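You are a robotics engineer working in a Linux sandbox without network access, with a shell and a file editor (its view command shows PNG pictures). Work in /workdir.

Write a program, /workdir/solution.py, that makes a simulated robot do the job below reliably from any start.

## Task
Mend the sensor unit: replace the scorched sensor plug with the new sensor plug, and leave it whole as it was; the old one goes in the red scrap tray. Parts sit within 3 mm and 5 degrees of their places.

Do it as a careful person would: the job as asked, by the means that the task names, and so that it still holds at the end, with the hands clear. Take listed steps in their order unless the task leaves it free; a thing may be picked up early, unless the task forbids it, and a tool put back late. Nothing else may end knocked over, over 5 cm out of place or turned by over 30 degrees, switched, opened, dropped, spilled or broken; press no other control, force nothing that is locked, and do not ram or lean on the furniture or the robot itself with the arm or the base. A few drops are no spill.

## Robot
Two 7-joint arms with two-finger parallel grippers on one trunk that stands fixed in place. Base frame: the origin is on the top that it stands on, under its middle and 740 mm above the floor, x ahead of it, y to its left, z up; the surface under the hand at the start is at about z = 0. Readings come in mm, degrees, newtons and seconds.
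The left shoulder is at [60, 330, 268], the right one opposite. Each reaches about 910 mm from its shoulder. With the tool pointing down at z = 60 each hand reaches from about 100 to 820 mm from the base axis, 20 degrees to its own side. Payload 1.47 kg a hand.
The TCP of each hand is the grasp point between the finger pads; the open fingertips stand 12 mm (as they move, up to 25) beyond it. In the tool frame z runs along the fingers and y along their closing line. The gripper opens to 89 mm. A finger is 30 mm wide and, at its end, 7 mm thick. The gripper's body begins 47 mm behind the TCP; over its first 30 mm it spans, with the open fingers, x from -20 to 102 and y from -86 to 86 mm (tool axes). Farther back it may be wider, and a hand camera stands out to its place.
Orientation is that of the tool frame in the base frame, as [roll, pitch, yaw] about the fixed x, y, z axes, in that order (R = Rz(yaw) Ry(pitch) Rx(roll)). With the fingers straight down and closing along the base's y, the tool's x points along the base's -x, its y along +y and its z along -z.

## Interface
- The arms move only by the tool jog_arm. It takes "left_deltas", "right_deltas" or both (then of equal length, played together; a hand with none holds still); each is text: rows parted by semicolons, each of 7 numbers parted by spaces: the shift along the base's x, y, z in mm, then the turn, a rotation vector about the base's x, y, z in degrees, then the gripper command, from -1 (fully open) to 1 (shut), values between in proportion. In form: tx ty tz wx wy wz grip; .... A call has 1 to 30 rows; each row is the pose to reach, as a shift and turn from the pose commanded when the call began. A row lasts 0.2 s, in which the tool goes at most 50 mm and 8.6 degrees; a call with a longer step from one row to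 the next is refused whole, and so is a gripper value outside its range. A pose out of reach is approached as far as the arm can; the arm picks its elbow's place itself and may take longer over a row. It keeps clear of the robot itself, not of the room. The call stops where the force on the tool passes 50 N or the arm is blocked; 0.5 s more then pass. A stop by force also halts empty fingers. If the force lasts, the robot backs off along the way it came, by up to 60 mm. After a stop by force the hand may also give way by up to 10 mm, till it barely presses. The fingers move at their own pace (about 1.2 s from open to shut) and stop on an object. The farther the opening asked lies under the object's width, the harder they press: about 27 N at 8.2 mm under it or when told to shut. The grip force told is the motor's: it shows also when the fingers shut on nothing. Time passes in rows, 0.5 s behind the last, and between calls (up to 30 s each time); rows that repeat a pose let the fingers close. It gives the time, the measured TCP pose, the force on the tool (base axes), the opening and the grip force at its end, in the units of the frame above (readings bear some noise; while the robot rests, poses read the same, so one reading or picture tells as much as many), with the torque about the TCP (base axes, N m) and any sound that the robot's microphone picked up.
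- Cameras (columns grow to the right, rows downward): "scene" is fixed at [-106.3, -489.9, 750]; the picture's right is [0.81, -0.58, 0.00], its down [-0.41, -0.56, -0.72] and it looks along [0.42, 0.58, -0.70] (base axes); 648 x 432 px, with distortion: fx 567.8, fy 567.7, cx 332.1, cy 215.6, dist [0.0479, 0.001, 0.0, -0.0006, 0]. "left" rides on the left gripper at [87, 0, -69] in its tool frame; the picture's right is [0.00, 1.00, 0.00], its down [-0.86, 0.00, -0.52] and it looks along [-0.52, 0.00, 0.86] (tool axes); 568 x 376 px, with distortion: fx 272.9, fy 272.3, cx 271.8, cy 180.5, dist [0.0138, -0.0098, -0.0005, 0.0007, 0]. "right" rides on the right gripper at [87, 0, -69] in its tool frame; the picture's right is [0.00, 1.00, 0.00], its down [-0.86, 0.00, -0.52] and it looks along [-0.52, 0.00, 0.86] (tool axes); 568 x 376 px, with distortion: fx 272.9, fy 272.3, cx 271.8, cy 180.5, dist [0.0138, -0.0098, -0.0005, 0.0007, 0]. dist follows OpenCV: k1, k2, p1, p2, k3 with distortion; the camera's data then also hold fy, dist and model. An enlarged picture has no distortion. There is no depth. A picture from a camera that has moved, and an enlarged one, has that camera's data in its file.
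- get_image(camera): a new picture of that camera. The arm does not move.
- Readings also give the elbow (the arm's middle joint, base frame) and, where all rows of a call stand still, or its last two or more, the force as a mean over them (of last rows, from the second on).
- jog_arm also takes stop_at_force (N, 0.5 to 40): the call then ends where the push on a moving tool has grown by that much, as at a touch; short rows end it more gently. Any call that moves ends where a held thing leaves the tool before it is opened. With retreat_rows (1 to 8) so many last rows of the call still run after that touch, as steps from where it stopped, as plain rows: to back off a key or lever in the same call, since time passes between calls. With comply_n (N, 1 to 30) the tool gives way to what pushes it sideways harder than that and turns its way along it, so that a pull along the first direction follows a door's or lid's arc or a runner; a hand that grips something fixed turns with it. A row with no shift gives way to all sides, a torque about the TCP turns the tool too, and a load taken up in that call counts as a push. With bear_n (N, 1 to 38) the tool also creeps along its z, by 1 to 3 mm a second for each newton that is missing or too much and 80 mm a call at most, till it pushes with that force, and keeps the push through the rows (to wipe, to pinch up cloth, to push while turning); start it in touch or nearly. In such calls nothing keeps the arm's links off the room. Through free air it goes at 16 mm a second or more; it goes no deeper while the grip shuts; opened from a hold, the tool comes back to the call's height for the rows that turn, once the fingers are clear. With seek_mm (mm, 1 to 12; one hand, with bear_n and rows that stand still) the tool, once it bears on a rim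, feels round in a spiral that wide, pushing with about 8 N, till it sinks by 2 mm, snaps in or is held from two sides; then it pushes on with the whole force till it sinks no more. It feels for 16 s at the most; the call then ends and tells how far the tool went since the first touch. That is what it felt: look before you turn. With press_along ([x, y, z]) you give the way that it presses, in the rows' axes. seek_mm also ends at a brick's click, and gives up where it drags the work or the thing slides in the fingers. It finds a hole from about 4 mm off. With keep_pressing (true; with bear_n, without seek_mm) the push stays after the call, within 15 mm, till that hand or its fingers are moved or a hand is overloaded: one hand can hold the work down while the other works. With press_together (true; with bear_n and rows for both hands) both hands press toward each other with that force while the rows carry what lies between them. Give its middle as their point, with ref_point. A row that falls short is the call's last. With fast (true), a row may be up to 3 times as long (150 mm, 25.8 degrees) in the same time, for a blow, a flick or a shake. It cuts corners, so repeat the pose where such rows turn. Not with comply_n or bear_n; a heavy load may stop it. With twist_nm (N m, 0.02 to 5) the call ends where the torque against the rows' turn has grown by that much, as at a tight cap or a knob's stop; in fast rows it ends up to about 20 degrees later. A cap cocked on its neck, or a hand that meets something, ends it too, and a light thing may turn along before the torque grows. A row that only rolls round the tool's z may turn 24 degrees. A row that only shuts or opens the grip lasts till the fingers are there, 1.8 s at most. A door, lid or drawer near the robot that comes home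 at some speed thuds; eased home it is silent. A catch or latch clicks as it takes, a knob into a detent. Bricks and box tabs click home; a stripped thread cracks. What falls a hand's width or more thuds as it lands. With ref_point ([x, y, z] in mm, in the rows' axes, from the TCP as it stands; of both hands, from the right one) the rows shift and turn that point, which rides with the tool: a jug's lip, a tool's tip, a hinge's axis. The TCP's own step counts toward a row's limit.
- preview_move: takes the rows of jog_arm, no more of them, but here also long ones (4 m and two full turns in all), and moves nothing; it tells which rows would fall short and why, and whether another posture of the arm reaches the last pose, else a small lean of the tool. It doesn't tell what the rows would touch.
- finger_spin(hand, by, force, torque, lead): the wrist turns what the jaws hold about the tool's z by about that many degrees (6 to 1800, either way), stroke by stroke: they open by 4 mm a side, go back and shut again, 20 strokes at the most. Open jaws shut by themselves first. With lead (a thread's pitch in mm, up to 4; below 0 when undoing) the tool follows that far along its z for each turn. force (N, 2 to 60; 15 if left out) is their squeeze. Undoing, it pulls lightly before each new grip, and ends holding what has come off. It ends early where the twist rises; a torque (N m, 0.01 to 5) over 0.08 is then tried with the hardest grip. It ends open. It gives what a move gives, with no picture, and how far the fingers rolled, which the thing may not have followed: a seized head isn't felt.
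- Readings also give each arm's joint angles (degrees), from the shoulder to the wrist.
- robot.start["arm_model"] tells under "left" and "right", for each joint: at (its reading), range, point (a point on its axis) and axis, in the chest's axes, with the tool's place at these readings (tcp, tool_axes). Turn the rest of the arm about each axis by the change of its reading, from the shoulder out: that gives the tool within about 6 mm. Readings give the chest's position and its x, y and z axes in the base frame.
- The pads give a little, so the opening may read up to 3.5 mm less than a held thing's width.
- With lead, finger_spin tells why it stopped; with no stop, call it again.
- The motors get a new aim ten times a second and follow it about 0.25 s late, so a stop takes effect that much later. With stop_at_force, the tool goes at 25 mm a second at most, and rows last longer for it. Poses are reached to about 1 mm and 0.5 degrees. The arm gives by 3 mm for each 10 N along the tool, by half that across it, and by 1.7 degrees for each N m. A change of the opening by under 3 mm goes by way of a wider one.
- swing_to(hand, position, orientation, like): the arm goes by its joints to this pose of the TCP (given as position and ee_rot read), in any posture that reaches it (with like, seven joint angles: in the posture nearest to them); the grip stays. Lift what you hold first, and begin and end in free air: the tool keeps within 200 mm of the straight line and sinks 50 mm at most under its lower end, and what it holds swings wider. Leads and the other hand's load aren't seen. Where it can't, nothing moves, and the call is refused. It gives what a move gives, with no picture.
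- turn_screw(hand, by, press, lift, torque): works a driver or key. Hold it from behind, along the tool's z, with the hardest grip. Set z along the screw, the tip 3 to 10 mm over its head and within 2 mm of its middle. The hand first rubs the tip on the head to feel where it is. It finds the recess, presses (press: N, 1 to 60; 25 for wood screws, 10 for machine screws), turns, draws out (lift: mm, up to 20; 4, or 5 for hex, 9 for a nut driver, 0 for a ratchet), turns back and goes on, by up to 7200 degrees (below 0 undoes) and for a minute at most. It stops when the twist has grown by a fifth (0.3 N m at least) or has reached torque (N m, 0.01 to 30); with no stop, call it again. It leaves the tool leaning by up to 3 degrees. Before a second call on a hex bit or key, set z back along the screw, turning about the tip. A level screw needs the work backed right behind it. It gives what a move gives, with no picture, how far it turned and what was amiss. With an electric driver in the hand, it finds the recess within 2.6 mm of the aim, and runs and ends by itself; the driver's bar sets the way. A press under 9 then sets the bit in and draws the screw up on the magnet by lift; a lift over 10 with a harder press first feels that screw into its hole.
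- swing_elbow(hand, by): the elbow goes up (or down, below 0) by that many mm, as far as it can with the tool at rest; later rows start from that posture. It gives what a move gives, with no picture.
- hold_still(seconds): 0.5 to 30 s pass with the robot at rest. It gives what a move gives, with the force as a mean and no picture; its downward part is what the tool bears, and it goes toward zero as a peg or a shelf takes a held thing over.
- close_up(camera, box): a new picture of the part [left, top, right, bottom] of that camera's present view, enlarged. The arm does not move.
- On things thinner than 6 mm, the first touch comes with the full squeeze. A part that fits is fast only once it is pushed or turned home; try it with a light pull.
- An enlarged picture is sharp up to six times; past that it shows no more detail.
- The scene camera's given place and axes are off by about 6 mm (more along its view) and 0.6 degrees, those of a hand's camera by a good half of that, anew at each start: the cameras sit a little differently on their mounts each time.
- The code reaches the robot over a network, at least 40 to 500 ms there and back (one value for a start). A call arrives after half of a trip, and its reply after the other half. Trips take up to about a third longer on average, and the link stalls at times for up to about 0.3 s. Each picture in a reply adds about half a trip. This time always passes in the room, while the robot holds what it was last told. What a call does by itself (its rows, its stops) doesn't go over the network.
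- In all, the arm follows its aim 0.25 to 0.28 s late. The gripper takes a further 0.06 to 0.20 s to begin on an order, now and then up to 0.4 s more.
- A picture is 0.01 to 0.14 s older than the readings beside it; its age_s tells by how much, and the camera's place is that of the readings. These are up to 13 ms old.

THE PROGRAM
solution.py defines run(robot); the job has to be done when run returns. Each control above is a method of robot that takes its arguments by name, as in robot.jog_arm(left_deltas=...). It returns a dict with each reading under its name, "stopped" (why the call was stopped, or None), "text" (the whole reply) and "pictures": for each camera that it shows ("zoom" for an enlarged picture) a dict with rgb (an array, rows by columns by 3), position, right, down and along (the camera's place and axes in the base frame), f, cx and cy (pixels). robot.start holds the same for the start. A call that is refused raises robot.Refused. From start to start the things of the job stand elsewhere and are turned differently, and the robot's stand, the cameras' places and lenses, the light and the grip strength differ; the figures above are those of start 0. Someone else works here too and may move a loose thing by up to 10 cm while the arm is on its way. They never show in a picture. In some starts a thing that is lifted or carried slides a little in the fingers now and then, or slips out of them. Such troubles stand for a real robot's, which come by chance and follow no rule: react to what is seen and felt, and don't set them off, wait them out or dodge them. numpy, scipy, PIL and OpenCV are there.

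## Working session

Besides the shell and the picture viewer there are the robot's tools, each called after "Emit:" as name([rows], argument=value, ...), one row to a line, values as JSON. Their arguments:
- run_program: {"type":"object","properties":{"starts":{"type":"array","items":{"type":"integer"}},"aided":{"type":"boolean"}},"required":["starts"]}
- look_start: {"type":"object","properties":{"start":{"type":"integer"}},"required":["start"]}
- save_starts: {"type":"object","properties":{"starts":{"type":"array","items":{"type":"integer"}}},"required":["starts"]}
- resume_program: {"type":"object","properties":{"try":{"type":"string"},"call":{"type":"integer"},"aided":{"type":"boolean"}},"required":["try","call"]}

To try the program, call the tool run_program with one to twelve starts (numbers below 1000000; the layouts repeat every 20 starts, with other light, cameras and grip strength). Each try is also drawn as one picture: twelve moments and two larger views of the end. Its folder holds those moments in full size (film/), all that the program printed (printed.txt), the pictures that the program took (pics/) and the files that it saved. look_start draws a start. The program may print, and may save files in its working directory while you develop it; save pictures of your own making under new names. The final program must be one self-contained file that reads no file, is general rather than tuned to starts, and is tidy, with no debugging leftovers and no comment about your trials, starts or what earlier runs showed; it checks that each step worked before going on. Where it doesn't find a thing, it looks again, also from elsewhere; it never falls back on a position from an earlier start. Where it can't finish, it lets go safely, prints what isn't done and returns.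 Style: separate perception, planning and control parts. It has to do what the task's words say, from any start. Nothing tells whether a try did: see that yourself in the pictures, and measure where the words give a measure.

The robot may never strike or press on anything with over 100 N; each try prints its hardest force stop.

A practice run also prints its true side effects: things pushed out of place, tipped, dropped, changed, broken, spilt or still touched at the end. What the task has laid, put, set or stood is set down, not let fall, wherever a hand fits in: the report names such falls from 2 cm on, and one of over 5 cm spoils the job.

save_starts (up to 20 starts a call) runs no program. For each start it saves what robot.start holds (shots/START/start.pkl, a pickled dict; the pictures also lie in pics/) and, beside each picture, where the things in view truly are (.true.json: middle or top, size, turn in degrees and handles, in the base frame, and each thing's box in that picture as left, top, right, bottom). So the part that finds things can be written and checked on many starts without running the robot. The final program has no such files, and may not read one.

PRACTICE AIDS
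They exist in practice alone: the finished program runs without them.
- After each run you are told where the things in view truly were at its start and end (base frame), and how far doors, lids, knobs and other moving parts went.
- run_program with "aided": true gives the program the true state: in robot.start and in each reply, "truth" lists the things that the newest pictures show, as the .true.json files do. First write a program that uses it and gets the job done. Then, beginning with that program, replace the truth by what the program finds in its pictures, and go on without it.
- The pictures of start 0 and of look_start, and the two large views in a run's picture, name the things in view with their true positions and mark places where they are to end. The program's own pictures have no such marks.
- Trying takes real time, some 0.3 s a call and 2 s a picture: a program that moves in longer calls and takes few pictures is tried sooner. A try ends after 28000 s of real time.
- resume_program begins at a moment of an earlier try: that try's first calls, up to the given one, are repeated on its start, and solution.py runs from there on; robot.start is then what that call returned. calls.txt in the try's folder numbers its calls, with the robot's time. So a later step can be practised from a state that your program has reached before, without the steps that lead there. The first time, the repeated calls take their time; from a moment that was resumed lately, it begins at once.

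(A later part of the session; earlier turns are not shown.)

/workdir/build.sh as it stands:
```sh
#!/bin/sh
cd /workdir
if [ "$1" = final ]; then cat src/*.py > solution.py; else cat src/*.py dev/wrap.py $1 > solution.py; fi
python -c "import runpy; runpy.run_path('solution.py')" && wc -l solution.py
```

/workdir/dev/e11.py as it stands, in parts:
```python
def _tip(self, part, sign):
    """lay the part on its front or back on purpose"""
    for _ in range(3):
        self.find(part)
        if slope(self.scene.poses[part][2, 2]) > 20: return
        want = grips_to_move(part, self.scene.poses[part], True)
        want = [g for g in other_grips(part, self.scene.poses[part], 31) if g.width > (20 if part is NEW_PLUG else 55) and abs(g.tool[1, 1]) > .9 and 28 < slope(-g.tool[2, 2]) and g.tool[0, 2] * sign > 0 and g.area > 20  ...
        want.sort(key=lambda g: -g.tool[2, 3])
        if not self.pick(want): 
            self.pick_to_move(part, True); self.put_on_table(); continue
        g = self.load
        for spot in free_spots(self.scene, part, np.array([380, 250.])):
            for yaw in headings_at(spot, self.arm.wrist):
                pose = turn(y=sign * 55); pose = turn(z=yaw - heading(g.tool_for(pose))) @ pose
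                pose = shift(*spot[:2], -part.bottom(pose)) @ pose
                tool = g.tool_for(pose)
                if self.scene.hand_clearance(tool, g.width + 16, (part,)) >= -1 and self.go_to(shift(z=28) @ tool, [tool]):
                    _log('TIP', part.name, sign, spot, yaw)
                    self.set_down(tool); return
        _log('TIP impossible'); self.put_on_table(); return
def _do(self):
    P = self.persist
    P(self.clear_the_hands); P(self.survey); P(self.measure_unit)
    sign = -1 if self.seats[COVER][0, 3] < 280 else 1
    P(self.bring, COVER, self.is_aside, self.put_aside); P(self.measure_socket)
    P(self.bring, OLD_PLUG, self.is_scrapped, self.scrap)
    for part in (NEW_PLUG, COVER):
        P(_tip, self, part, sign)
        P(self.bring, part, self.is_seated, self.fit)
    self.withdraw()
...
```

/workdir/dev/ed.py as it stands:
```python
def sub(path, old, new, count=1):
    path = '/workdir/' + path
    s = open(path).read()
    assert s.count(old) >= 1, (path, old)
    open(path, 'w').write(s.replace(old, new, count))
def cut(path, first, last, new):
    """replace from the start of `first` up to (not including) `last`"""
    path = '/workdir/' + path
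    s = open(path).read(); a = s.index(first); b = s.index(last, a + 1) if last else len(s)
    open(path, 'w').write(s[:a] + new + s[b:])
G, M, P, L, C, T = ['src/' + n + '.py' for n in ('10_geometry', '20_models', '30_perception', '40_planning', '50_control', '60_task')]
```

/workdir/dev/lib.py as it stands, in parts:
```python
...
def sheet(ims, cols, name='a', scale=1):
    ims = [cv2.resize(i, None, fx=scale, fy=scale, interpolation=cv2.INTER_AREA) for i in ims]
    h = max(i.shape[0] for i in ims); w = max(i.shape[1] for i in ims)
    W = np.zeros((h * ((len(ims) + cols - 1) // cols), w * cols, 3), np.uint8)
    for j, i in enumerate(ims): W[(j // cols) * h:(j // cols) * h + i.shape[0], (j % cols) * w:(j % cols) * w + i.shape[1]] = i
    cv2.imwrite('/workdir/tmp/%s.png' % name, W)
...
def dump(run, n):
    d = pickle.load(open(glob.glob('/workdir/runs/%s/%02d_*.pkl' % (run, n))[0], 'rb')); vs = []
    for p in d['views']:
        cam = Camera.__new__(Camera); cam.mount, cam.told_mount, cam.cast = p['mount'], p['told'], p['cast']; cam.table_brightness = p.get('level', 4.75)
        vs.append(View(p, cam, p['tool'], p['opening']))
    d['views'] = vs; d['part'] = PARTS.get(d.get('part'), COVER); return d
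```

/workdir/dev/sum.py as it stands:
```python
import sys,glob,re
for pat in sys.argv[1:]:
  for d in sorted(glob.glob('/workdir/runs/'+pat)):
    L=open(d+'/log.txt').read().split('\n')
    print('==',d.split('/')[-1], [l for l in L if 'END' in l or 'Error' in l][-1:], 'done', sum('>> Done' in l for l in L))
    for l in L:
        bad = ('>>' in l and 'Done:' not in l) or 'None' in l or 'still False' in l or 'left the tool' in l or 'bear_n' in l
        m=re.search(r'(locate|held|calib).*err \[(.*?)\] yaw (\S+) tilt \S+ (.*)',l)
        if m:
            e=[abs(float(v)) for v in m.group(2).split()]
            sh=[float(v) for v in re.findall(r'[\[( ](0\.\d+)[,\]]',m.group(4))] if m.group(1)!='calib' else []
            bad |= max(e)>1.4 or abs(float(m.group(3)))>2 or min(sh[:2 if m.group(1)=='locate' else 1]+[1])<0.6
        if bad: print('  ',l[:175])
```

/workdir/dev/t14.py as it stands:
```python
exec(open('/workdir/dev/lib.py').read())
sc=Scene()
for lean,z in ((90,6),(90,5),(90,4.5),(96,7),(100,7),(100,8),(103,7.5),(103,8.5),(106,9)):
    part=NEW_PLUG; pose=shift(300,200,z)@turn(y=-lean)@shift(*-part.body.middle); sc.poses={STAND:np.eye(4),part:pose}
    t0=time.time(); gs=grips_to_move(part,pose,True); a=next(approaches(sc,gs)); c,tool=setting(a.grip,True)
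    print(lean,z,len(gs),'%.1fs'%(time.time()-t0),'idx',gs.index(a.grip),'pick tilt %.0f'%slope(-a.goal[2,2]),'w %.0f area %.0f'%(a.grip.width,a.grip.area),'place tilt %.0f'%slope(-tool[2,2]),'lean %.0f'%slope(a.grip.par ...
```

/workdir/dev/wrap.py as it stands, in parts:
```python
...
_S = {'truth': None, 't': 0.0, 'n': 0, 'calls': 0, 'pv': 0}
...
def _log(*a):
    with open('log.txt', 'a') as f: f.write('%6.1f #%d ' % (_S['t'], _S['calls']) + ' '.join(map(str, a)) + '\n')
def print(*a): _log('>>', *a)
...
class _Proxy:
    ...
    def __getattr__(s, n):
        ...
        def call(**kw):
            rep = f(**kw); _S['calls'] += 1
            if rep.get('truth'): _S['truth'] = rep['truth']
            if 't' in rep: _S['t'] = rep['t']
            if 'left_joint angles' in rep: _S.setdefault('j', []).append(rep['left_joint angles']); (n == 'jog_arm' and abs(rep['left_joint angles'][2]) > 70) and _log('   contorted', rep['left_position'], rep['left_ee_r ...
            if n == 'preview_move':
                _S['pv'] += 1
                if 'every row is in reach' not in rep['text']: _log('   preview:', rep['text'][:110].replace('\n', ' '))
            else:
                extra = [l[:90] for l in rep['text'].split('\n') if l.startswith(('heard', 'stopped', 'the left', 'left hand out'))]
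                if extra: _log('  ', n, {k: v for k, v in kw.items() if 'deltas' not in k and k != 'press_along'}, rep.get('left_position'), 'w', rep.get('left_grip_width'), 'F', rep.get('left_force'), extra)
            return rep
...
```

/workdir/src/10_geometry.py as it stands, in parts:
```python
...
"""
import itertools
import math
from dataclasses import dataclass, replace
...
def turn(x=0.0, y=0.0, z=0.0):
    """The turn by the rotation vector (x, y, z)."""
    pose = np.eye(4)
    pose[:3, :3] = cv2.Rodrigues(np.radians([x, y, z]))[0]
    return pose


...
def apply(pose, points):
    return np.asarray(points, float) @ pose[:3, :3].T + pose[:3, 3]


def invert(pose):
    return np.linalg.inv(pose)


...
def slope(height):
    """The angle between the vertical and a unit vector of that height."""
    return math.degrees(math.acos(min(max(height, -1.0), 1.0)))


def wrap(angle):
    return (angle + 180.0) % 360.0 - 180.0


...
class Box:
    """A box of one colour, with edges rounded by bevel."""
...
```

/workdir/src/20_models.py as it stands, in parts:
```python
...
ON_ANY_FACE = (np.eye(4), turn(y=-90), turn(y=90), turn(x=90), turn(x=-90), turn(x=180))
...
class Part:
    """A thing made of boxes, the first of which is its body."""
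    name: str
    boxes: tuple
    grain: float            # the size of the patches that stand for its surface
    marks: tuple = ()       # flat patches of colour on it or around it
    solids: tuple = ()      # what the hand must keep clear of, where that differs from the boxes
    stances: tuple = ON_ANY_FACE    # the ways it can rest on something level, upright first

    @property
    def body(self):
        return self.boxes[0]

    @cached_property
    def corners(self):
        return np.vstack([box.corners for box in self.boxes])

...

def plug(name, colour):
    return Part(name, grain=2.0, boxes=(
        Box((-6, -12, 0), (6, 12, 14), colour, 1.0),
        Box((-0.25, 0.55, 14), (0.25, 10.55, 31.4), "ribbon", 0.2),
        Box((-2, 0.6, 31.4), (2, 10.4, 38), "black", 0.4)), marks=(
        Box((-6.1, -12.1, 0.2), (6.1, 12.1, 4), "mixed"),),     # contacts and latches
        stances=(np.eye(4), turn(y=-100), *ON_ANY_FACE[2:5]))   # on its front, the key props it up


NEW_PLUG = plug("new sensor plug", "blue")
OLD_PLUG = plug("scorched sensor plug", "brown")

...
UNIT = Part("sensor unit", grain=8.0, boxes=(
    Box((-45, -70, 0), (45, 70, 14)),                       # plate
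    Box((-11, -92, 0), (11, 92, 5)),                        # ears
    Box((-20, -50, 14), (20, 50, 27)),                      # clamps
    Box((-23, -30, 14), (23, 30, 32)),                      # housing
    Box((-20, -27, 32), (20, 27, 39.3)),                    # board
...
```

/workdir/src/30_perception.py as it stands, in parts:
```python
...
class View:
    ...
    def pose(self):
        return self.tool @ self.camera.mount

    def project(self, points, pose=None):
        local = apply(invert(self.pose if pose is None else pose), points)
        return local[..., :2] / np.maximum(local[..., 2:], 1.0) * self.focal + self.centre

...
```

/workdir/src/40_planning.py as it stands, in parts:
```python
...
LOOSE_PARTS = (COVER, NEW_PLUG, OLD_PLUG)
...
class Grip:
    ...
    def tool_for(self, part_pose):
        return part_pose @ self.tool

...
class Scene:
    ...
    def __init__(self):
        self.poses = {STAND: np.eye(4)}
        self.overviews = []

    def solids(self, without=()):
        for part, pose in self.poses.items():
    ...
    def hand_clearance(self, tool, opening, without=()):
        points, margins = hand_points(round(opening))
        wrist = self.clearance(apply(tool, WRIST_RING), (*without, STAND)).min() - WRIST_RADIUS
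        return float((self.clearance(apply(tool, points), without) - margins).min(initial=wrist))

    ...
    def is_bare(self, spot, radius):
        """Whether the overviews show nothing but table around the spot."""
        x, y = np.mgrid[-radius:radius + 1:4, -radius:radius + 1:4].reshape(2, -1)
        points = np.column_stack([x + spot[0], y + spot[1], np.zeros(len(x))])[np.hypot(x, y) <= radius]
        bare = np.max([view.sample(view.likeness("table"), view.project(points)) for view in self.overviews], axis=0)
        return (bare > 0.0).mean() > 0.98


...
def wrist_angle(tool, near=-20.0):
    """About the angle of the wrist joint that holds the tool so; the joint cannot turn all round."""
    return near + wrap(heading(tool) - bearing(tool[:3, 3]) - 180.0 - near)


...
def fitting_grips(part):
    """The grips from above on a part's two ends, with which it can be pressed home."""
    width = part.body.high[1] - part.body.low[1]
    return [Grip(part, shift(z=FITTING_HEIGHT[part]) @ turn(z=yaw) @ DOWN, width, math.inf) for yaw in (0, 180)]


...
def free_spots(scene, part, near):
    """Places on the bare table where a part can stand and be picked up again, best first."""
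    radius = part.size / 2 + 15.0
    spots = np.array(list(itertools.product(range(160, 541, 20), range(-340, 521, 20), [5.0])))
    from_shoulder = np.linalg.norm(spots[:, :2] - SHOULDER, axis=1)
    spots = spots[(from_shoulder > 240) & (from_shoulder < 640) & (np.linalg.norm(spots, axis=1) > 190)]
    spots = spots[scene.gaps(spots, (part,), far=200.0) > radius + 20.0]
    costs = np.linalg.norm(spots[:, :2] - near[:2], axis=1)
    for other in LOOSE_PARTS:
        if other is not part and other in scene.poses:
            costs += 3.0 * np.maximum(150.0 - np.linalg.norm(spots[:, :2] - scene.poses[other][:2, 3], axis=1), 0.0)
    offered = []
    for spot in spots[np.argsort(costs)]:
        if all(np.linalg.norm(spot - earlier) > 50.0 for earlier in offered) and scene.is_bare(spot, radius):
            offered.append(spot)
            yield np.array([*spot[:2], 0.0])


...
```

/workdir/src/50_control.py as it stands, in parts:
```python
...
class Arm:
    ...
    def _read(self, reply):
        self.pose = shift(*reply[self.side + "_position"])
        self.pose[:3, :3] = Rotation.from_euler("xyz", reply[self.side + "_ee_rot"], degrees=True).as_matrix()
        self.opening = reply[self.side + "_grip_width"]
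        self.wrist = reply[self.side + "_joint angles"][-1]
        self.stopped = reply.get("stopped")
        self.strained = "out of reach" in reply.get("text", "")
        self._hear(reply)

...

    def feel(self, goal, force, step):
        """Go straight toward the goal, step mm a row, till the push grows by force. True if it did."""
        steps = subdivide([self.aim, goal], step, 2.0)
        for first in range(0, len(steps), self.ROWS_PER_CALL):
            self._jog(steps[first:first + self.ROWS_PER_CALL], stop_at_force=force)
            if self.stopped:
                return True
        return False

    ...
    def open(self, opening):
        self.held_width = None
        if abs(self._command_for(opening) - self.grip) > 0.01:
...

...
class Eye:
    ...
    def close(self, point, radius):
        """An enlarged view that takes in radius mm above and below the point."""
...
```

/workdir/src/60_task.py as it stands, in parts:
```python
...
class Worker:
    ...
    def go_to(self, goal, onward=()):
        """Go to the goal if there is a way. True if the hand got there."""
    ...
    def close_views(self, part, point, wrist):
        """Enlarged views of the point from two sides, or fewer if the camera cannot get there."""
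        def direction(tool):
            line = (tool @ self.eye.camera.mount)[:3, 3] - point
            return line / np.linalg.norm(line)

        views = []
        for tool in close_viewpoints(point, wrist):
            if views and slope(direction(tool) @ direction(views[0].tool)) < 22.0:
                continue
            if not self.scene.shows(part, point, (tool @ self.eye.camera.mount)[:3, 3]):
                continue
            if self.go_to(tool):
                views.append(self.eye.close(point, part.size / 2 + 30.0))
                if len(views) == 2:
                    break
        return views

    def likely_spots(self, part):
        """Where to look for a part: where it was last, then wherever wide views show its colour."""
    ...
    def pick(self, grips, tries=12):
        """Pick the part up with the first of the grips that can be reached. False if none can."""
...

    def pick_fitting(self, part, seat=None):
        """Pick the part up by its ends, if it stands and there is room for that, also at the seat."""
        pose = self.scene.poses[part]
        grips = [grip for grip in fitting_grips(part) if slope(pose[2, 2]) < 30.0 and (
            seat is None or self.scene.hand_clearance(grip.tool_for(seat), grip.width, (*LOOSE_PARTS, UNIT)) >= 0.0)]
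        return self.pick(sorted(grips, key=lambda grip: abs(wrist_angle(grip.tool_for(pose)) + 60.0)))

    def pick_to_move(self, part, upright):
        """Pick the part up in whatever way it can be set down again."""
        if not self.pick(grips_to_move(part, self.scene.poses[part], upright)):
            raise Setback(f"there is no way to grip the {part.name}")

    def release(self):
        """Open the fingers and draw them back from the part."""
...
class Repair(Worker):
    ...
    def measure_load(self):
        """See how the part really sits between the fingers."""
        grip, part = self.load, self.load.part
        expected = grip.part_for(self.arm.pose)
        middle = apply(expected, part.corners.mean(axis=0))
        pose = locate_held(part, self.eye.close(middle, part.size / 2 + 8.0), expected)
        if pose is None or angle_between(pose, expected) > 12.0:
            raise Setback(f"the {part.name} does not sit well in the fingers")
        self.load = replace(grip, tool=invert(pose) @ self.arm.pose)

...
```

```bash
cd /workdir && for d in runs/021_*; do echo == $d; sed -n '/Done: put the sc/,$p' $d/log.txt | grep -v "standing\|still True\|jog_arm {'stop_at_force': [36]" | cut -c1-170 ; done; python dev/sum.py '021_*' | grep -i "==\|short"
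```

```text
== runs/021_start1
 186.9 #116 >> Done: put the scorched plug in the scrap tray.
 198.5 #124 locate new sens [239.8 -95.4  19.1] hd -14.7 lean 0.0 | err [-0.2 -0.4  0.1] yaw 0 tilt 0 [0.96, 0.93] 1.8s 14
 215.8 #131 shut 24.2 24.0 [236.7 -94.   31.8] hd -15 tilt 30
 217.9 #132 TIP impossible
 241.2 #148 locate new sens [ 198.9 -100.3   20. ] hd 1.1 lean 0.0 | err [-0.1 -0.3  1. ] yaw 0 tilt 0 [0.92, 0.93] 2.1s 16
 256.2 #155 shut 24 24.1 [199.7 -99.2  33.3] hd 1 tilt 0
 263.5 #160 held new sens [305.5  10.3  80.2] hd -0.0 lean 0.6 | err [ 0.5  0.3 -0.8] yaw -0 tilt 0 (0.9, array([-0.1,  0. , -1.2]), 0.6) 18
 285.6 #175 locate new sens [303.8   9.9  59.4] hd 0.6 lean 0.0 | err [-0.2 -0.1  0.4] yaw 1 tilt 0 [0.91, 0.85] 2.0s 19
 285.6 #175 >> Done: fit the new plug.
 296.4 #183 locate cover [180.1 100.7  26.1] hd -10.0 lean 0.0 | err [ 0.1 -0.3  0.1] yaw -0 tilt 0 [0.98, 0.93] 2.6s 20
 314.9 #190 shut 60.0 59.8 [170.7 102.6  58.6] hd -10 tilt 30
 323.7 #193    contorted [364.9, 279.8, 87.9] [179.9, -24.8, -68.6] [61.8, -63.5, -83.3, 163.4, -61.1, 44.8, -33.3] [-15.5, 583.1, 403.6]
 325.0 #194 TIP cover 1 [380. 240.   0.] 111.49136217098426
 326.3 #195    contorted [365.6, 279.2, 80.2] [179.9, -24.8, -68.6] [62.9, -62.5, -85.5, 163.3, -62.7, 43.1, -32.9] [-9.0, 583.8, 407.2]
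 330.2 #196    contorted [364.7, 279.6, 60.5] [179.9, -24.8, -68.6] [65.3, -60.2, -91.2, 163.3, -67.0, 39.1, -32.1] [-1.0, 582.4, 412.5]
 331.9 #197    contorted [364.7, 279.6, 60.4] [179.9, -24.8, -68.7] [65.3, -60.2, -91.2, 163.3, -66.9, 39.1, -32.2] [-0.4, 584.4, 411.3]
 333.3 #198    contorted [359.3, 291.6, 88.9] [179.9, -24.8, -68.7] [58.1, -63.9, -82.4, 164.1, -59.4, 45.9, -36.7] [-32.6, 579.8, 403.0]
 342.7 #207 locate cover [365.6 277.1  23.1] hd 111.3 lean 90.0 | err [-0.4  0.1  0.1] yaw 0 tilt 90 [0.97, 0.98] 2.4s 22
 361.8 #214 shut 60.0 60.0 [359.6 292.7  49.2] hd -69 tilt 25
 370.5 #217 >> Trying again: the part slipped in the fingers.
 386.8 #229 locate cover [356.2 301.5  26. ] hd 43.5 lean 0.0 | err [0.2 0.5 0. ] yaw 1 tilt 0 [0.99, 0.86] 2.7s 24
 402.4 #233    contorted [356.9, 301.9, 79.0] [180.0, 0.0, -136.6] [76.0, -55.4, -75.4, 157.0, -62.6, 63.8, -85.5] [54.0, 570.2, 445.1]
 407.4 #236    contorted [356.9, 301.7, 46.8] [180.0, 0.0, -136.6] [79.8, -52.5, -83.7, 157.6, -68.5, 58.0, -83.3] [72.5, 567.6, 451.1]
 409.8 #237    contorted [356.7, 301.6, 46.6] [180.0, 0.0, -136.6] [79.8, -52.5, -83.8, 157.6, -68.5, 58.0, -83.3] [72.5, 567.6, 451.1]
 409.8 #237 shut 60 60.1 [356.7 301.6  46.6] hd 43 tilt 0
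 411.9 #238    contorted [356.0, 301.4, 59.0] [180.0, 0.0, -136.6] [77.9, -53.3, -80.3, 157.7, -65.9, 59.8, -84.3] [62.1, 564.7, 450.0]
 416.4 #240    jog_arm {} [323.5, 116.8, 141.9] w 0.0 F [-0.5, -0.2, -0.1] ['heard: thud', 'stopped in row 16 (left hand): the held thing left the tool; the commanded pos
 416.4 #240 >> Trying again: the part slipped in the fingers.
 423.5 #245    contorted [365.8, 82.3, 141.5] [-179.9, 0.1, -128.7] [116.9, -29.4, -74.7, 138.5, -35.3, 55.4, -62.5] [163.3, 423.7, 528.3]
 437.7 #259 locate cover [333.3 197.   26.2] hd 28.1 lean 0.0 | err [ 0.3 -0.   0.2] yaw 0 tilt 0 [0.93, 0.97] 2.8s 26
 446.1 #262    contorted [335.1, 199.9, 78.4] [-179.9, -0.1, -151.8] [94.8, -48.2, -74.8, 156.6, -58.1, 57.7, -84.1] [125.1, 534.2, 470.6]
 451.1 #265    contorted [334.3, 197.4, 47.3] [180.0, -0.1, -151.8] [100.3, -44.2, -83.5, 157.0, -62.9, 51.0, -81.5] [149.7, 519.1, 483.2]
 453.0 #266    contorted [334.1, 197.4, 47.6] [180.0, -0.1, -151.8] [100.3, -44.2, -83.4, 157.0, -62.8, 51.1, -81.6] [149.7, 519.1, 483.2]
 453.0 #266 shut 60 59.8 [334.1 197.4  47.6] hd 28 tilt 0
 455.0 #267    contorted [334.9, 196.6, 59.4] [180.0, -0.1, -151.8] [98.3, -45.3, -80.0, 156.8, -60.6, 53.2, -82.6] [139.0, 521.5, 479.4]
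 459.7 #269    contorted [306.4, 9.2, 143.2] [180.0, -0.2, 179.9] [137.0, -35.3, -79.4, 135.3, -40.9, 59.7, -96.4] [213.4, 402.6, 515.1]
 461.0 #271 held cover [305.6   9.2 121.7] hd 0.0 lean 0.2 | err [-0.4  0.2 -0.3] yaw 0 tilt 0 (0.89, array([ 0.2, -0.1, -0.2]), 0.4) 28
 463.7 #272    contorted [306.5, 9.3, 143.3] [180.0, -0.2, 179.9] [137.0, -35.3, -79.4, 135.3, -40.9, 59.8, -96.4] [213.4, 402.6, 515.1]
 468.5 #274    contorted [306.6, 11.6, 93.0] [179.9, -0.2, 179.9] [144.1, -34.6, -90.6, 138.1, -45.9, 52.0, -94.1] [225.3, 384.8, 507.5]
 472.6 #275    contorted [305.7, 10.2, 79.8] [180.0, -0.2, -180.0] [146.9, -34.5, -94.2, 138.5, -47.4, 49.9, -93.0] [230.2, 379.7, 507.2]
 474.7 #276    contorted [305.7, 10.1, 79.7] [180.0, -0.2, -180.0] [147.0, -34.5, -94.2, 138.4, -47.4, 49.9, -93.0] [231.4, 379.5, 508.0]
 476.3 #277    contorted [307.1, 10.1, 112.3] [179.9, -0.4, 180.0] [141.3, -34.8, -86.3, 136.9, -43.6, 55.1, -95.3] [221.9, 391.5, 512.7]
 480.3 #280    contorted [334.1, -37.2, 173.7] [-179.9, -0.2, -147.7] [149.9, -25.7, -90.2, 123.3, -29.9, 60.1, -72.0] [196.5, 349.7, 531.3]
 485.8 #286 locate cover [304.9  10.   58.4] hd 0.1 lean 0.0 | err [-0.1 -0.   0.4] yaw 0 tilt 0 [0.99, 0.99] 2.9s 29
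 485.8 #286 >> Done: put the cover back.
 492.4 #288 END real 542s previews 52 j3 -94.2 9.8 j7 -153.7 162.5
== runs/021_start11
 214.8 #132 >> Done: put the scorched plug in the scrap tray.
 225.2 #140 locate new sens [221.2 137.1  18.6] hd -146.3 lean 0.0 | err [ 0.2  0.1 -0.4] yaw 1 tilt 0 [0.98, 0.84] 2.1s 17
 234.6 #143    contorted [240.9, 150.5, 64.8] [179.9, -29.9, -146.1] [94.6, -34.8, -77.0, 161.4, -11.9, 45.4, -111.0] [125.0, 483.1, 516.3]
 239.9 #146    contorted [224.8, 139.3, 31.0] [179.9, -29.9, -146.2] [106.8, -30.8, -87.8, 164.0, -10.1, 35.3, -112.8] [154.5, 454.0, 523.7]
 241.6 #147    contorted [224.8, 139.3, 30.9] [179.9, -29.9, -146.2] [106.8, -30.8, -87.8, 164.0, -10.1, 35.3, -112.8] [154.5, 454.0, 523.7]
 241.6 #147 shut 24.2 24.0 [224.8 139.3  30.9] hd 34 tilt 30
 243.5 #148    contorted [224.2, 139.1, 42.6] [179.9, -29.9, -146.2] [102.1, -32.1, -82.6, 164.1, -10.5, 38.0, -111.3] [141.7, 466.0, 520.2]
 243.5 #148 TIP impossible
 246.8 #150    contorted [203.1, 120.7, 59.9] [179.9, -27.4, -167.8] [110.8, -31.6, -77.9, 159.2, -13.0, 47.5, -117.5] [159.2, 445.7, 521.7]
 249.2 #152    contorted [203.9, 120.2, 51.7] [179.8, -27.4, -167.7] [113.6, -30.3, -81.0, 159.3, -12.6, 45.6, -118.4] [163.2, 437.0, 526.0]
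 253.2 #153    contorted [204.0, 121.3, 31.3] [179.9, -27.4, -167.7] [121.0, -28.2, -89.3, 159.7, -12.2, 40.9, -120.5] [175.6, 423.4, 526.3]
 254.7 #154    contorted [204.0, 121.3, 31.3] [179.9, -27.4, -167.7] [121.0, -28.2, -89.4, 159.7, -12.2, 40.9, -120.5] [175.6, 423.4, 526.3]
 256.2 #155    contorted [222.2, 124.9, 67.0] [179.9, -27.4, -167.7] [110.1, -31.3, -78.7, 156.4, -12.8, 50.4, -119.4] [157.1, 446.6, 522.8]
 264.3 #164 locate new sens [200.5 120.7  19.4] hd -167.5 lean 0.0 | err [-0.5 -0.3  0.4] yaw 0 tilt 0 [0.96, 0.91] 1.9s 19
 276.9 #171 shut 24 24.2 [199.6 120.1  31.6] hd 13 tilt 0
 289.2 #177 held new sens [303.4  60.2  80.9] hd 0.1 lean 0.6 | err [ 0.4 -0.8 -0.1] yaw 0 tilt 0 (0.78, array([-0. , -0.3, -0.6]), 0.5) 21
 308.7 #192 locate new sens [303.8  60.1  58.6] hd -0.7 lean 0.0 | err [-0.2  0.1 -0.4] yaw -1 tilt 0 [0.74, 0.97] 1.9s 22
 308.7 #192 >> Done: fit the new plug.
 319.0 #200 locate cover [359.3 220.5  26. ] hd 42.8 lean 0.0 | err [ 0.3  0.5 -0. ] yaw -0 tilt 0 [0.93, 0.98] 2.2s 23
 333.7 #205 still False -0.75 24
 333.7 #205 >> Trying again: the cover is no longer where it was.
 354.5 #224 locate cover [427.8 277.8  25.9] hd 37.5 lean 0.0 | err [-0.2 -0.2 -0.1] yaw 0 tilt 0 [0.97, 0.92] 2.5s 25
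 372.7 #231 shut 60.0 59.9 [420.3 271.8  59.2] hd 38 tilt 30
 379.4 #234    contorted [370.8, 282.0, 88.7] [-179.9, -25.0, -76.8] [56.2, -37.2, -70.5, 163.9, -19.7, 30.3, -70.0] [9.0, 492.1, 514.2]
 380.6 #235 TIP cover 1 [380. 240.   0.] 103.19136217098425
 381.7 #236    contorted [370.5, 282.0, 81.0] [-179.9, -25.0, -76.9] [57.9, -36.0, -72.7, 164.2, -19.6, 28.3, -70.8] [15.5, 492.9, 513.4]
 385.0 #237    contorted [371.1, 281.9, 64.5] [-179.9, -25.0, -76.8] [63.0, -33.4, -78.5, 164.5, -18.8, 24.1, -72.9] [37.6, 489.4, 513.7]
 386.9 #238    contorted [370.3, 281.7, 64.5] [-179.9, -25.0, -76.8] [62.8, -33.4, -78.2, 164.6, -18.8, 24.1, -72.8] [35.1, 491.4, 518.1]
 396.4 #248 locate cover [372.8 271.5  22.9] hd 103.3 lean 90.0 | err [-0.2  0.5 -0.1] yaw 0 tilt 90 [0.98, 0.96] 2.5s 27
 415.3 #255 shut 60.0 59.9 [369.  287.7  48.9] hd -77 tilt 25
 441.7 #272 locate cover [359.7 278.6  26.1] hd 58.4 lean 0.0 | err [-0.3 -0.4  0.1] yaw 0 tilt 0 [1.0, 0.98] 2.4s 29
 460.9 #280 shut 60 59.8 [360.6 277.8  47.8] hd 58 tilt 0
 468.9 #285 held cover [303.8  60.1 123. ] hd 0.4 lean 0.3 | err [-0.2  0.1 -0. ] yaw 0 tilt 0 (0.9, array([ 0.1,  0.3, -0.1]), 0.2) 31
 490.7 #300 locate cover [304.9  60.   58.5] hd 0.6 lean 0.0 | err [-0.1  0.   0.5] yaw 1 tilt 0 [0.99, 0.97] 2.2s 32
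 490.7 #300 >> Done: put the cover back.
 496.3 #302 END real 595s previews 54 j3 -89.4 40.5 j7 -158.7 169.8
== runs/021_start13
 204.0 #119 >> Done: put the scorched plug in the scrap tray.
 219.9 #127 locate new sens [103.5  82.8  19.3] hd -123.5 lean 0.0 | err [-0.5 -0.2  0.3] yaw -1 tilt 0 [0.93, 0.97] 2.0s 14
 246.6 #134 shut 12.2 12.1 [93.  87.9 29.8] hd 146 tilt 10
 282.5 #152 locate new sens [299.6 361.6  19. ] hd -32.2 lean 0.0 | err [-0.4 -0.4  0. ] yaw -0 tilt 0 [0.96, 0.86] 1.9s 16
 301.8 #159 shut 12.000000000000004 12.1 [300.3 361.9  30.3] hd -122 tilt 0
 326.5 #176 locate new sens [299.3 360.7  19.5] hd -11.6 lean 0.0 | err [0.3 0.7 0.5] yaw -1 tilt 0 [0.97, 0.71] 2.0s 18
 347.3 #184 shut 12.000000000000004 12.1 [300.3 360.7  30.8] hd -102 tilt 0
 371.3 #201 locate new sens [298.9 360.4  19.2] hd 5.8 lean 0.0 | err [-0.1  0.4  0.2] yaw -0 tilt 0 [0.97, 0.84] 2.0s 20
 388.3 #208 shut 24 24.4 [299.9 360.8  31.8] hd -174 tilt 0
 398.4 #213 held new sens [203.7  11.3  81.5] hd -0.1 lean 0.8 | err [-0.3 -0.7 -0.5] yaw -0 tilt 0 (0.93, array([-0. , -0.2, -0.1]), 0.5) 22
 422.5 #229 locate new sens [204.6  10.2  59.6] hd -0.6 lean 0.0 | err [0.6 0.2 0.6] yaw -1 tilt 0 [0.75, 0.97] 2.1s 23
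 422.5 #229 >> Done: fit the new plug.
 434.7 #237 locate cover [260.3 179.7  25.8] hd 27.5 lean 0.0 | err [ 0.3 -0.3 -0.2] yaw -1 tilt 0 [0.94, 0.96] 2.4s 24
 457.4 #244 shut 46.1 46.1 [260.  179.7  53.1] hd 117 tilt 0
 481.8 #261 locate cover [259.6 180.5  26.2] hd 47.7 lean 0.0 | err [ 0.6 -0.5  0.2] yaw -0 tilt 0 [0.96, 1.0] 2.7s 26
 500.6 #268 shut 60.0 60.0 [265.5 187.3  58.7] hd -132 tilt 30
 509.7 #273 TIP cover -1 [260. 180.   0.] 191.53010235415599
 529.1 #286 locate cover [221.2 172.3  23.4] hd 10.7 lean 90.0 | err [0.2 0.3 0.4] yaw -0 tilt 90 [1.0, 0.87] 2.3s 28
 553.1 #294 shut 60.0 59.7 [205.5 169.1  49.3] hd 11 tilt 25
 561.7 #297    contorted [258.1, 204.7, 71.1] [179.6, -62.4, -84.7] [30.7, -92.2, -126.4, 173.5, -66.8, 62.6, -76.3] [-168.5, 515.4, 225.5]
 564.3 #299    contorted [257.7, 205.0, 63.8] [179.5, -62.4, -84.7] [31.3, -91.8, -128.1, 172.9, -68.1, 62.0, -77.0] [-170.4, 515.5, 228.2]
 568.2 #300    contorted [257.7, 204.5, 44.5] [179.8, -62.5, -84.9] [33.4, -91.4, -132.4, 170.9, -71.4, 60.0, -78.7] [-162.0, 520.9, 224.7]
 569.9 #301    contorted [257.7, 204.5, 44.4] [179.8, -62.5, -84.9] [33.4, -91.4, -132.4, 170.9, -71.4, 60.0, -78.7] [-162.0, 520.9, 224.7]
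 571.4 #302    contorted [255.1, 232.8, 59.6] [179.8, -62.5, -84.9] [28.1, -90.4, -124.2, 170.6, -62.0, 65.5, -82.2] [-180.3, 503.9, 236.5]
 582.2 #311 locate cover [259.6 179.8  26.4] hd 94.5 lean 0.0 | err [-0.4 -0.2  0.4] yaw -1 tilt 0 [0.96, 0.93] 3.0s 30
 595.0 #317    contorted [258.9, 180.0, 47.8] [-179.9, 0.0, -85.6] [99.9, -61.3, -78.2, 166.7, -71.7, 64.8, -0.1] [154.0, 569.8, 418.2]
 597.0 #318    contorted [259.2, 179.8, 48.2] [-179.9, 0.0, -85.6] [99.9, -61.3, -78.1, 166.7, -71.6, 64.8, -0.2] [154.0, 569.8, 418.2]
 597.0 #318 shut 60 59.9 [259.2 179.8  48.2] hd 94 tilt 0
 599.1 #319    contorted [258.9, 180.1, 59.3] [-179.9, 0.0, -85.6] [98.4, -62.3, -74.7, 166.6, -68.7, 66.5, -1.2] [146.0, 572.8, 418.1]
 605.1 #321    contorted [205.5, 9.7, 144.4] [179.8, 0.1, 179.8] [147.6, -62.8, -71.1, 142.7, -59.0, 79.3, -68.3] [299.8, 425.0, 418.4]
 606.5 #323 held cover [205.6  10.  122.4] hd -0.4 lean 0.7 | err [-0.4 -0.   0.4] yaw -0 tilt 0 (0.91, array([ 0.5,  0.1, -0.2]), 0.6) 32
 609.3 #324    contorted [205.5, 9.8, 145.0] [-179.9, -0.3, 179.8] [147.3, -63.2, -71.0, 142.8, -58.9, 79.2, -68.5] [299.5, 423.5, 416.2]
 614.2 #326    contorted [204.0, 10.1, 95.2] [-179.9, -0.3, 179.8] [149.2, -62.9, -79.7, 145.7, -65.9, 73.2, -66.5] [307.9, 414.9, 408.8]
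 618.4 #327    contorted [205.0, 10.1, 80.0] [-179.9, -0.1, 179.8] [149.9, -62.5, -82.6, 146.2, -68.2, 71.2, -65.9] [306.7, 411.6, 408.3]
 620.3 #328    contorted [204.1, 9.5, 81.2] [180.0, -0.8, 179.8] [150.1, -62.8, -82.7, 145.8, -67.5, 71.3, -66.3] [310.7, 411.6, 404.8]
 622.0 #329    contorted [205.7, 9.5, 114.9] [180.0, -0.8, 179.8] [148.1, -62.2, -76.4, 144.4, -62.1, 74.8, -68.2] [300.8, 419.5, 414.9]
 626.2 #332    contorted [243.8, -27.8, 173.6] [-180.0, -0.2, -133.6] [150.2, -51.5, -74.1, 132.1, -51.1, 74.8, -31.1] [275.7, 395.2, 463.4]
 632.1 #338 locate cover [205.   10.2  57.8] hd -0.5 lean 0.0 | err [ 0.   0.2 -0.2] yaw -0 tilt 0 [1.0, 0.99] 2.7s 33
 632.1 #338 >> Done: put the cover back.
 638.7 #340 END real 710s previews 58 j3 -132.4 30.6 j7 -159.0 143.0
== runs/021_start6
 160.3 #117 >> Done: put the scorched plug in the scrap tray.
 171.5 #125 locate new sens [412.5  31.8  19.1] hd -28.8 lean 0.0 | err [ 0.5 -0.2  0.1] yaw 0 tilt 0 [0.83, 0.93] 1.9s 14
 190.2 #132 shut 12.2 14.6 [408.9  23.7  27.4] hd 61 tilt 0
 190.2 #132 >> Trying again: the fingers did not close on the new sensor plug.
 202.3 #143 locate new sens [413.4  31.5  18.7] hd -30.0 lean 0.0 | err [ 0.4 -0.5 -0.3] yaw -1 tilt 0 [0.88, 0.94] 2.0s 16
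 222.2 #150 shut 12.000000000000007 12.0 [412.3  29.6  30.9] hd 60 tilt 5
 242.1 #167 locate new sens [379.8   1.5  19.2] hd -28.8 lean 0.0 | err [-0.2 -0.5  0.2] yaw -1 tilt 0 [0.88, 0.93] 2.2s 18
 263.6 #174 shut 12.000000000000004 12.2 [380.1   1.4  31.1] hd -119 tilt 0
 283.2 #191 locate new sens [378.5   1.3  19.9] hd -32.5 lean 0.0 | err [0.5 0.3 0.9] yaw -0 tilt 0 [0.88, 0.78] 2.0s 20
 300.0 #198 shut 12.000000000000004 12.0 [379.6   0.5  30.9] hd -122 tilt 0
 319.2 #215 locate new sens [3.789e+02 3.000e-01 1.910e+01] hd -34.8 lean 0.0 | err [-0.1  0.3  0.1] yaw 0 tilt 0 [0.86, 0.78] 2.0s 22
 339.9 #223 shut 24 24.0 [379.6   0.4  31.7] hd -35 tilt 0
 344.5 #226    jog_arm {} [291.4, -26.0, 94.2] w 0.1 F [0.1, -0.8, -0.3] ['stopped in row 10 (left hand): the held thing left the tool; the commanded pose is now the']
 344.5 #226 >> Trying again: the part slipped in the fingers.
 362.6 #246 locate new sens [373.7  -1.9  19.5] hd -33.6 lean 0.0 | err [-0.3  0.1  0.5] yaw -2 tilt 0 [0.91, 0.98] 2.4s 24
 378.4 #253 shut 24 24.0 [373.   -2.   32.8] hd 146 tilt 0
 384.6 #258 held new sens [254.2 -39.2  80.8] hd -0.0 lean 0.3 | err [ 0.2 -0.2 -0.2] yaw -0 tilt 1 (0.86, array([-0. , -0.1, -0.6]), 0.2) 26
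 403.0 #273 locate new sens [254.  -39.7  58.9] hd -0.4 lean 0.0 | err [-0.   0.3 -0.1] yaw -0 tilt 0 [0.66, 0.96] 2.2s 27
 403.0 #273 >> Done: fit the new plug.
 412.9 #281 locate cover [198.9 119.9  26.4] hd 6.6 lean 0.0 | err [-0.1 -0.1  0.4] yaw -0 tilt 0 [0.89, 0.91] 2.6s 28
 423.8 #286 still False -0.74 29
 423.8 #286 >> Trying again: the cover is no longer where it was.
 447.4 #305 locate cover [116.4 158.2  26.3] hd 18.2 lean 0.0 | err [0.4 0.2 0.3] yaw 0 tilt 0 [0.95, 1.0] 2.7s 30
 462.9 #312 shut 60.0 59.9 [123.9 160.5  58.1] hd -162 tilt 30
 469.5 #316 TIP cover -1 [360. 240.   0.] 206.0007557660064
 485.0 #329 locate cover [324.6 223.7  23.3] hd 25.8 lean 90.0 | err [-0.4 -0.3  0.3] yaw -0 tilt 90 [0.97, 0.99] 2.4s 32
 505.0 #337 shut 60.0 60.1 [309.2 217.7  50.5] hd 26 tilt 25
 512.1 #340    contorted [302.5, 246.1, 72.6] [-179.7, -62.3, -96.5] [67.9, -45.1, -102.3, 160.7, 10.0, 47.2, -128.2] [25.1, 546.4, 466.5]
 514.5 #342    contorted [302.1, 245.8, 64.1] [-179.7, -62.4, -96.5] [70.1, -45.6, -105.0, 160.4, 9.4, 45.9, -129.0] [32.9, 555.0, 461.0]
 517.1 #343    contorted [301.7, 246.3, 52.1] [-179.8, -62.4, -96.4] [73.1, -46.4, -108.9, 159.8, 8.4, 44.3, -129.9] [41.8, 558.8, 456.5]
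 518.5 #344    contorted [302.1, 244.8, 52.2] [-179.8, -62.4, -96.4] [73.2, -46.5, -108.9, 160.0, 8.4, 44.0, -129.8] [41.1, 556.6, 457.6]
 519.8 #345    contorted [304.7, 270.2, 66.0] [-179.8, -62.4, -96.4] [68.0, -44.8, -105.9, 157.5, 7.8, 50.6, -129.5] [25.1, 552.2, 464.1]
 529.4 #354 locate cover [299.6 219.6  26.5] hd 83.6 lean 0.0 | err [ 0.6 -0.4  0.5] yaw -0 tilt 0 [0.92, 1.0] 2.6s 34
 542.5 #361 shut 60 59.9 [298.9 219.6  48.6] hd 84 tilt 0
 550.8 #366 held cover [253.4 -41.1 123.2] hd -0.4 lean 0.2 | err [ 0.4 -0.1  0.2] yaw -0 tilt 0 (0.91, array([ 0.1,  0.1, -0.3]), 0.3) 36
 571.6 #381 locate cover [254.9 -40.1  58.4] hd -0.7 lean 0.0 | err [-0.1 -0.1  0.4] yaw -1 tilt 0 [0.97, 0.97] 2.4s 37
 571.6 #381 >> Done: put the cover back.
 578.1 #384 END real 682s previews 68 j3 -108.9 36.6 j7 -173.6 104.4
== 021_start1 [' 492.4 #288 END real 542s previews 52 j3 -94.2 9.8 j7 -153.7 162.5'] done 4
== 021_start11 [' 496.3 #302 END real 595s previews 54 j3 -89.4 40.5 j7 -158.7 169.8'] done 4
== 021_start13 [' 638.7 #340 END real 710s previews 58 j3 -132.4 30.6 j7 -159.0 143.0'] done 4
== 021_start6 [' 578.1 #384 END real 682s previews 68 j3 -108.9 36.6 j7 -173.6 104.4'] done 4
```

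```bash
cd /workdir && OMP_NUM_THREADS=1 python - <<'E'
exec(open('/workdir/dev/lib.py').read())
ims=[]
for run,n in (('021_start6',14),('021_start1',14),('021_start13',16),('021_start13',20),('021_start1',16)):
    d=dump(run,n); p=d['pose']
    for v in d['views']:
        eye=apply(invert(p),v.pose[:3,3])
        if eye[0]>-25: continue
        # rectify the front face x=-7
        y,z=np.meshgrid(np.arange(16,-16,-0.1),np.arange(18,-4,-0.1)); pts=np.stack([np.full_like(y,-7.),y,z],-1)
        px=v.project(apply(p,pts)).astype(np.float32)
        im=np.clip(cv2.remap(v.rgb,px,None,cv2.INTER_CUBIC)*1.7,0,255).astype(np.uint8)[...,::-1].copy()
        for yy in range(-12,13,4): cv2.line(im,(int((16-yy)*10),210),(int((16-yy)*10),220),(0,255,255),1)
        for zz in range(0,15,2): cv2.line(im,(0,int((18-zz)*10)),(10,int((18-zz)*10)),(0,255,255),1)
        ims.append(im); print(run,n,np.round(eye))
sheet(ims[:8],4)
E
```

```text
021_start6 14 [-80. -69. 192.]
021_start1 14 [-96. -49. 187.]
021_start1 14 [-75.  61. 189.]
021_start13 16 [-97.  45. 196.]
021_start13 20 [-77.  74. 195.]
021_start1 16 [-90. -37. 185.]
```

View /workdir/tmp/a.png

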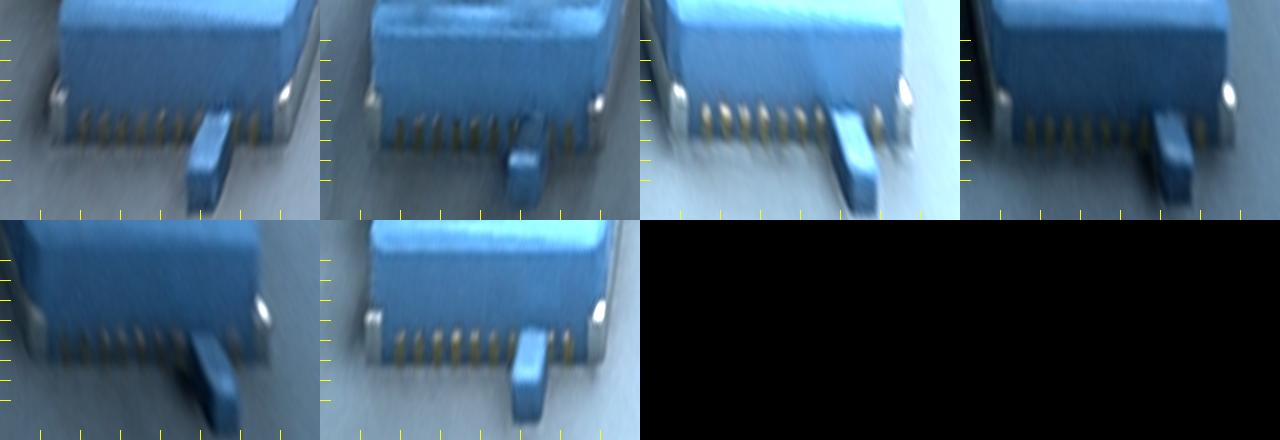

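```bash
cd /workdir && python - <<'E'
exec(open('/workdir/dev/ed.py').read())
cut(M, "def plug(name, colour):", "NEW_PLUG = ", '''def plug(name, colour):
    boxes = (Box((-6, -12, 0), (6, 12, 14), colour, 1.0),
             Box((-0.25, 0.55, 14), (0.25, 10.55, 31.4), "ribbon", 0.2),
             Box((-2, 0.6, 31.4), (2, 10.4, 38), "black", 0.4))     # tab
    marks = (Box((-6.1, -12.1, 0.2), (6.1, 12.1, 4), "mixed"),      # contacts and latches
             Box((-8.3, -6.5, 0), (-6.1, -3.5, 4.4), "mixed"))      # key
    propped_by_key = turn(y=-100)
    return Part(name, boxes, 2.0, marks, stances=(np.eye(4), propped_by_key, *ON_ANY_FACE[2:5]))


''')
sub(M, "return np.vstack([box.corners for box in self.boxes])", "return np.vstack([box.corners for box in self.boxes + self.marks])")
sub(M, "    marks: tuple = ()       # flat patches of colour on it or around it", "    marks: tuple = ()       # patches of colour on it or around it, which give no outline")
sub(T, "middle = apply(expected, part.corners.mean(axis=0))", "middle = apply(expected, (0.0, 0.0, part.corners[:, 2].max() / 2))")
# cramped spots
sub(L, """        self.overviews = []
""", """        self.overviews = []
        self.cramped = []       # where a part stood and could not be gripped for fitting
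""")
sub(L, """    offered = []
    for spot in spots[np.argsort(costs)]:
        if all(np.linalg.norm(spot - earlier) > 50.0 for earlier in offered) and scene.is_bare(spot, radius):
            offered.append(spot)
""", """    taken = list(scene.cramped)
    for spot in spots[np.argsort(costs)]:
        if all(np.linalg.norm((spot - other)[:2]) > 50.0 for other in taken) and scene.is_bare(spot, radius):
            taken.append(spot)
""")
cut(T, "    def pick_fitting(self", "    def pick_to_move", '''    def pick_fitting(self, part, seat=None):
        """Pick the part up by its ends, if it stands and there is room for that, also at the seat."""
        pose = self.scene.poses[part]
        if slope(pose[2, 2]) > 30.0:
            return False
        grips = [grip for grip in fitting_grips(part) if seat is None
                 or self.scene.hand_clearance(grip.tool_for(seat), grip.width, (*LOOSE_PARTS, UNIT)) >= 0.0]
        if self.pick(sorted(grips, key=lambda grip: abs(wrist_angle(grip.tool_for(pose)) + 60.0))):
            return True
        self.scene.cramped.append(pose[:3, 3])
        return False

''')
# elbow
sub(C, """        self.wrist = reply[self.side + "_joint angles"][-1]
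""", """        self.upper_arm, self.wrist = reply[self.side + "_joint angles"][2::4]
""")
sub(C, """    def feel(self, goal""", '''    def raise_elbow(self):
        """Bring the elbow up again if it has swung far out to the side."""
        if abs(self.upper_arm) > 60.0:
            with contextlib.suppress(self.robot.Refused):
                self._read(self.robot.swing_elbow(hand=self.side, by=300.0))

    def feel(self, goal''')
sub(G, "import itertools\n", "import contextlib\nimport itertools\n")
sub(T, """            if self.go_to(tool):
                views.append(self.eye.close(point, part.size / 2 + 30.0))
                if len(views) == 2:
                    break
        return views
""", """            if self.go_to(tool):
                views.append(self.eye.close(point, part.size / 2 + 30.0))
                if len(views) == 2:
                    break
        self.arm.raise_elbow()
        return views
""")
sub('dev/wrap.py', "; (n == 'jog_arm' and abs(rep['left_joint angles'][2]) > 70) and _log('   contorted', rep['left_position'], rep['left_ee_rot'], rep['left_joint angles'], rep['left_elbow'])", "; n == 'swing_elbow' and _log('   elbow', _S['j'][-2], '->', rep['left_joint angles'], rep['left_elbow'], rep['left_position'], rep['stopped'])")
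sub('dev/e11.py', ">= -1 and", ">= -3 and")
sub('dev/e11.py', "        P(_tip, self, part, sign)", "        if part is NEW_PLUG: P(_tip, self, part, sign)")
E
./build.sh dev/e11.py; OMP_NUM_THREADS=1 python dev/t14.py; OMP_NUM_THREADS=1 python dev/redo.py locate,held '015_start10' '021_start6'
```

```text
1708 solution.py
90 6 3276 2.2s idx 106 pick tilt 5 w 24 area 83 place tilt 63 lean 23 cost 68 [16.54  0.   27.27]
90 5 3276 1.8s idx 127 pick tilt 5 w 24 area 79 place tilt 63 lean 23 cost 68 [17.42  0.   27.73]
90 4.5 3276 1.7s idx 127 pick tilt 5 w 24 area 79 place tilt 63 lean 23 cost 68 [17.42  0.   27.73]
96 7 3230 1.7s idx 86 pick tilt 11 w 24 area 79 place tilt 63 lean 23 cost 68 [17.42  0.   27.73]
100 7 3178 1.8s idx 149 pick tilt 15 w 24 area 52 place tilt 63 lean 23 cost 68 [19.2   0.   28.66]
100 8 3178 1.7s idx 140 pick tilt 15 w 24 area 55 place tilt 63 lean 23 cost 68 [18.31  0.   28.19]
103 7.5 3230 1.9s idx 173 pick tilt 18 w 24 area 52 place tilt 60 lean 25 cost 74 [19.35  0.   27.95]
103 8.5 3230 1.8s idx 149 pick tilt 18 w 24 area 52 place tilt 63 lean 23 cost 68 [19.2   0.   28.66]
106 9 3254 1.8s idx 112 pick tilt 21 w 24 area 52 place tilt 63 lean 23 cost 68 [19.2   0.   28.66]
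('held', 'cover') 1 median [ 0.4 -0.1  0.2 -0.4  0.2] p90 [0.4 0.1 0.2 0.4 0.2] share min/med 0.91 0.91 supp 0.85
('held', 'new s') 1 median [ 0.2 -0.2 -0.2  0.  -0.7] p90 [0.2 0.2 0.2 0.  0.7] share min/med 0.86 0.86 supp 0.76
('locate', 'cover') 8 median [-0.05 -0.1   0.3  -0.4   0.  ] p90 [0.46 0.4  0.43 0.56 0.  ] share min/med 0.89 0.945 supp 0.64
('locate', 'new s') 18 median [-0.05  0.2   0.15 -0.45  0.  ] p90 [0.6  0.5  0.83 1.   0.77] share min/med 0.62 0.87 supp 0.68
('locate', 'scorc') 5 median [ 0.   0.   0.2 -0.1  0. ] p90 [1.5  2.02 3.08 1.28 0.  ] share min/med 0.8 0.87 supp 0.31
     021_start6 07 [-2.3  3.1  4.8] -1.4 0.0 [0.91, 0.87] 0.31
```

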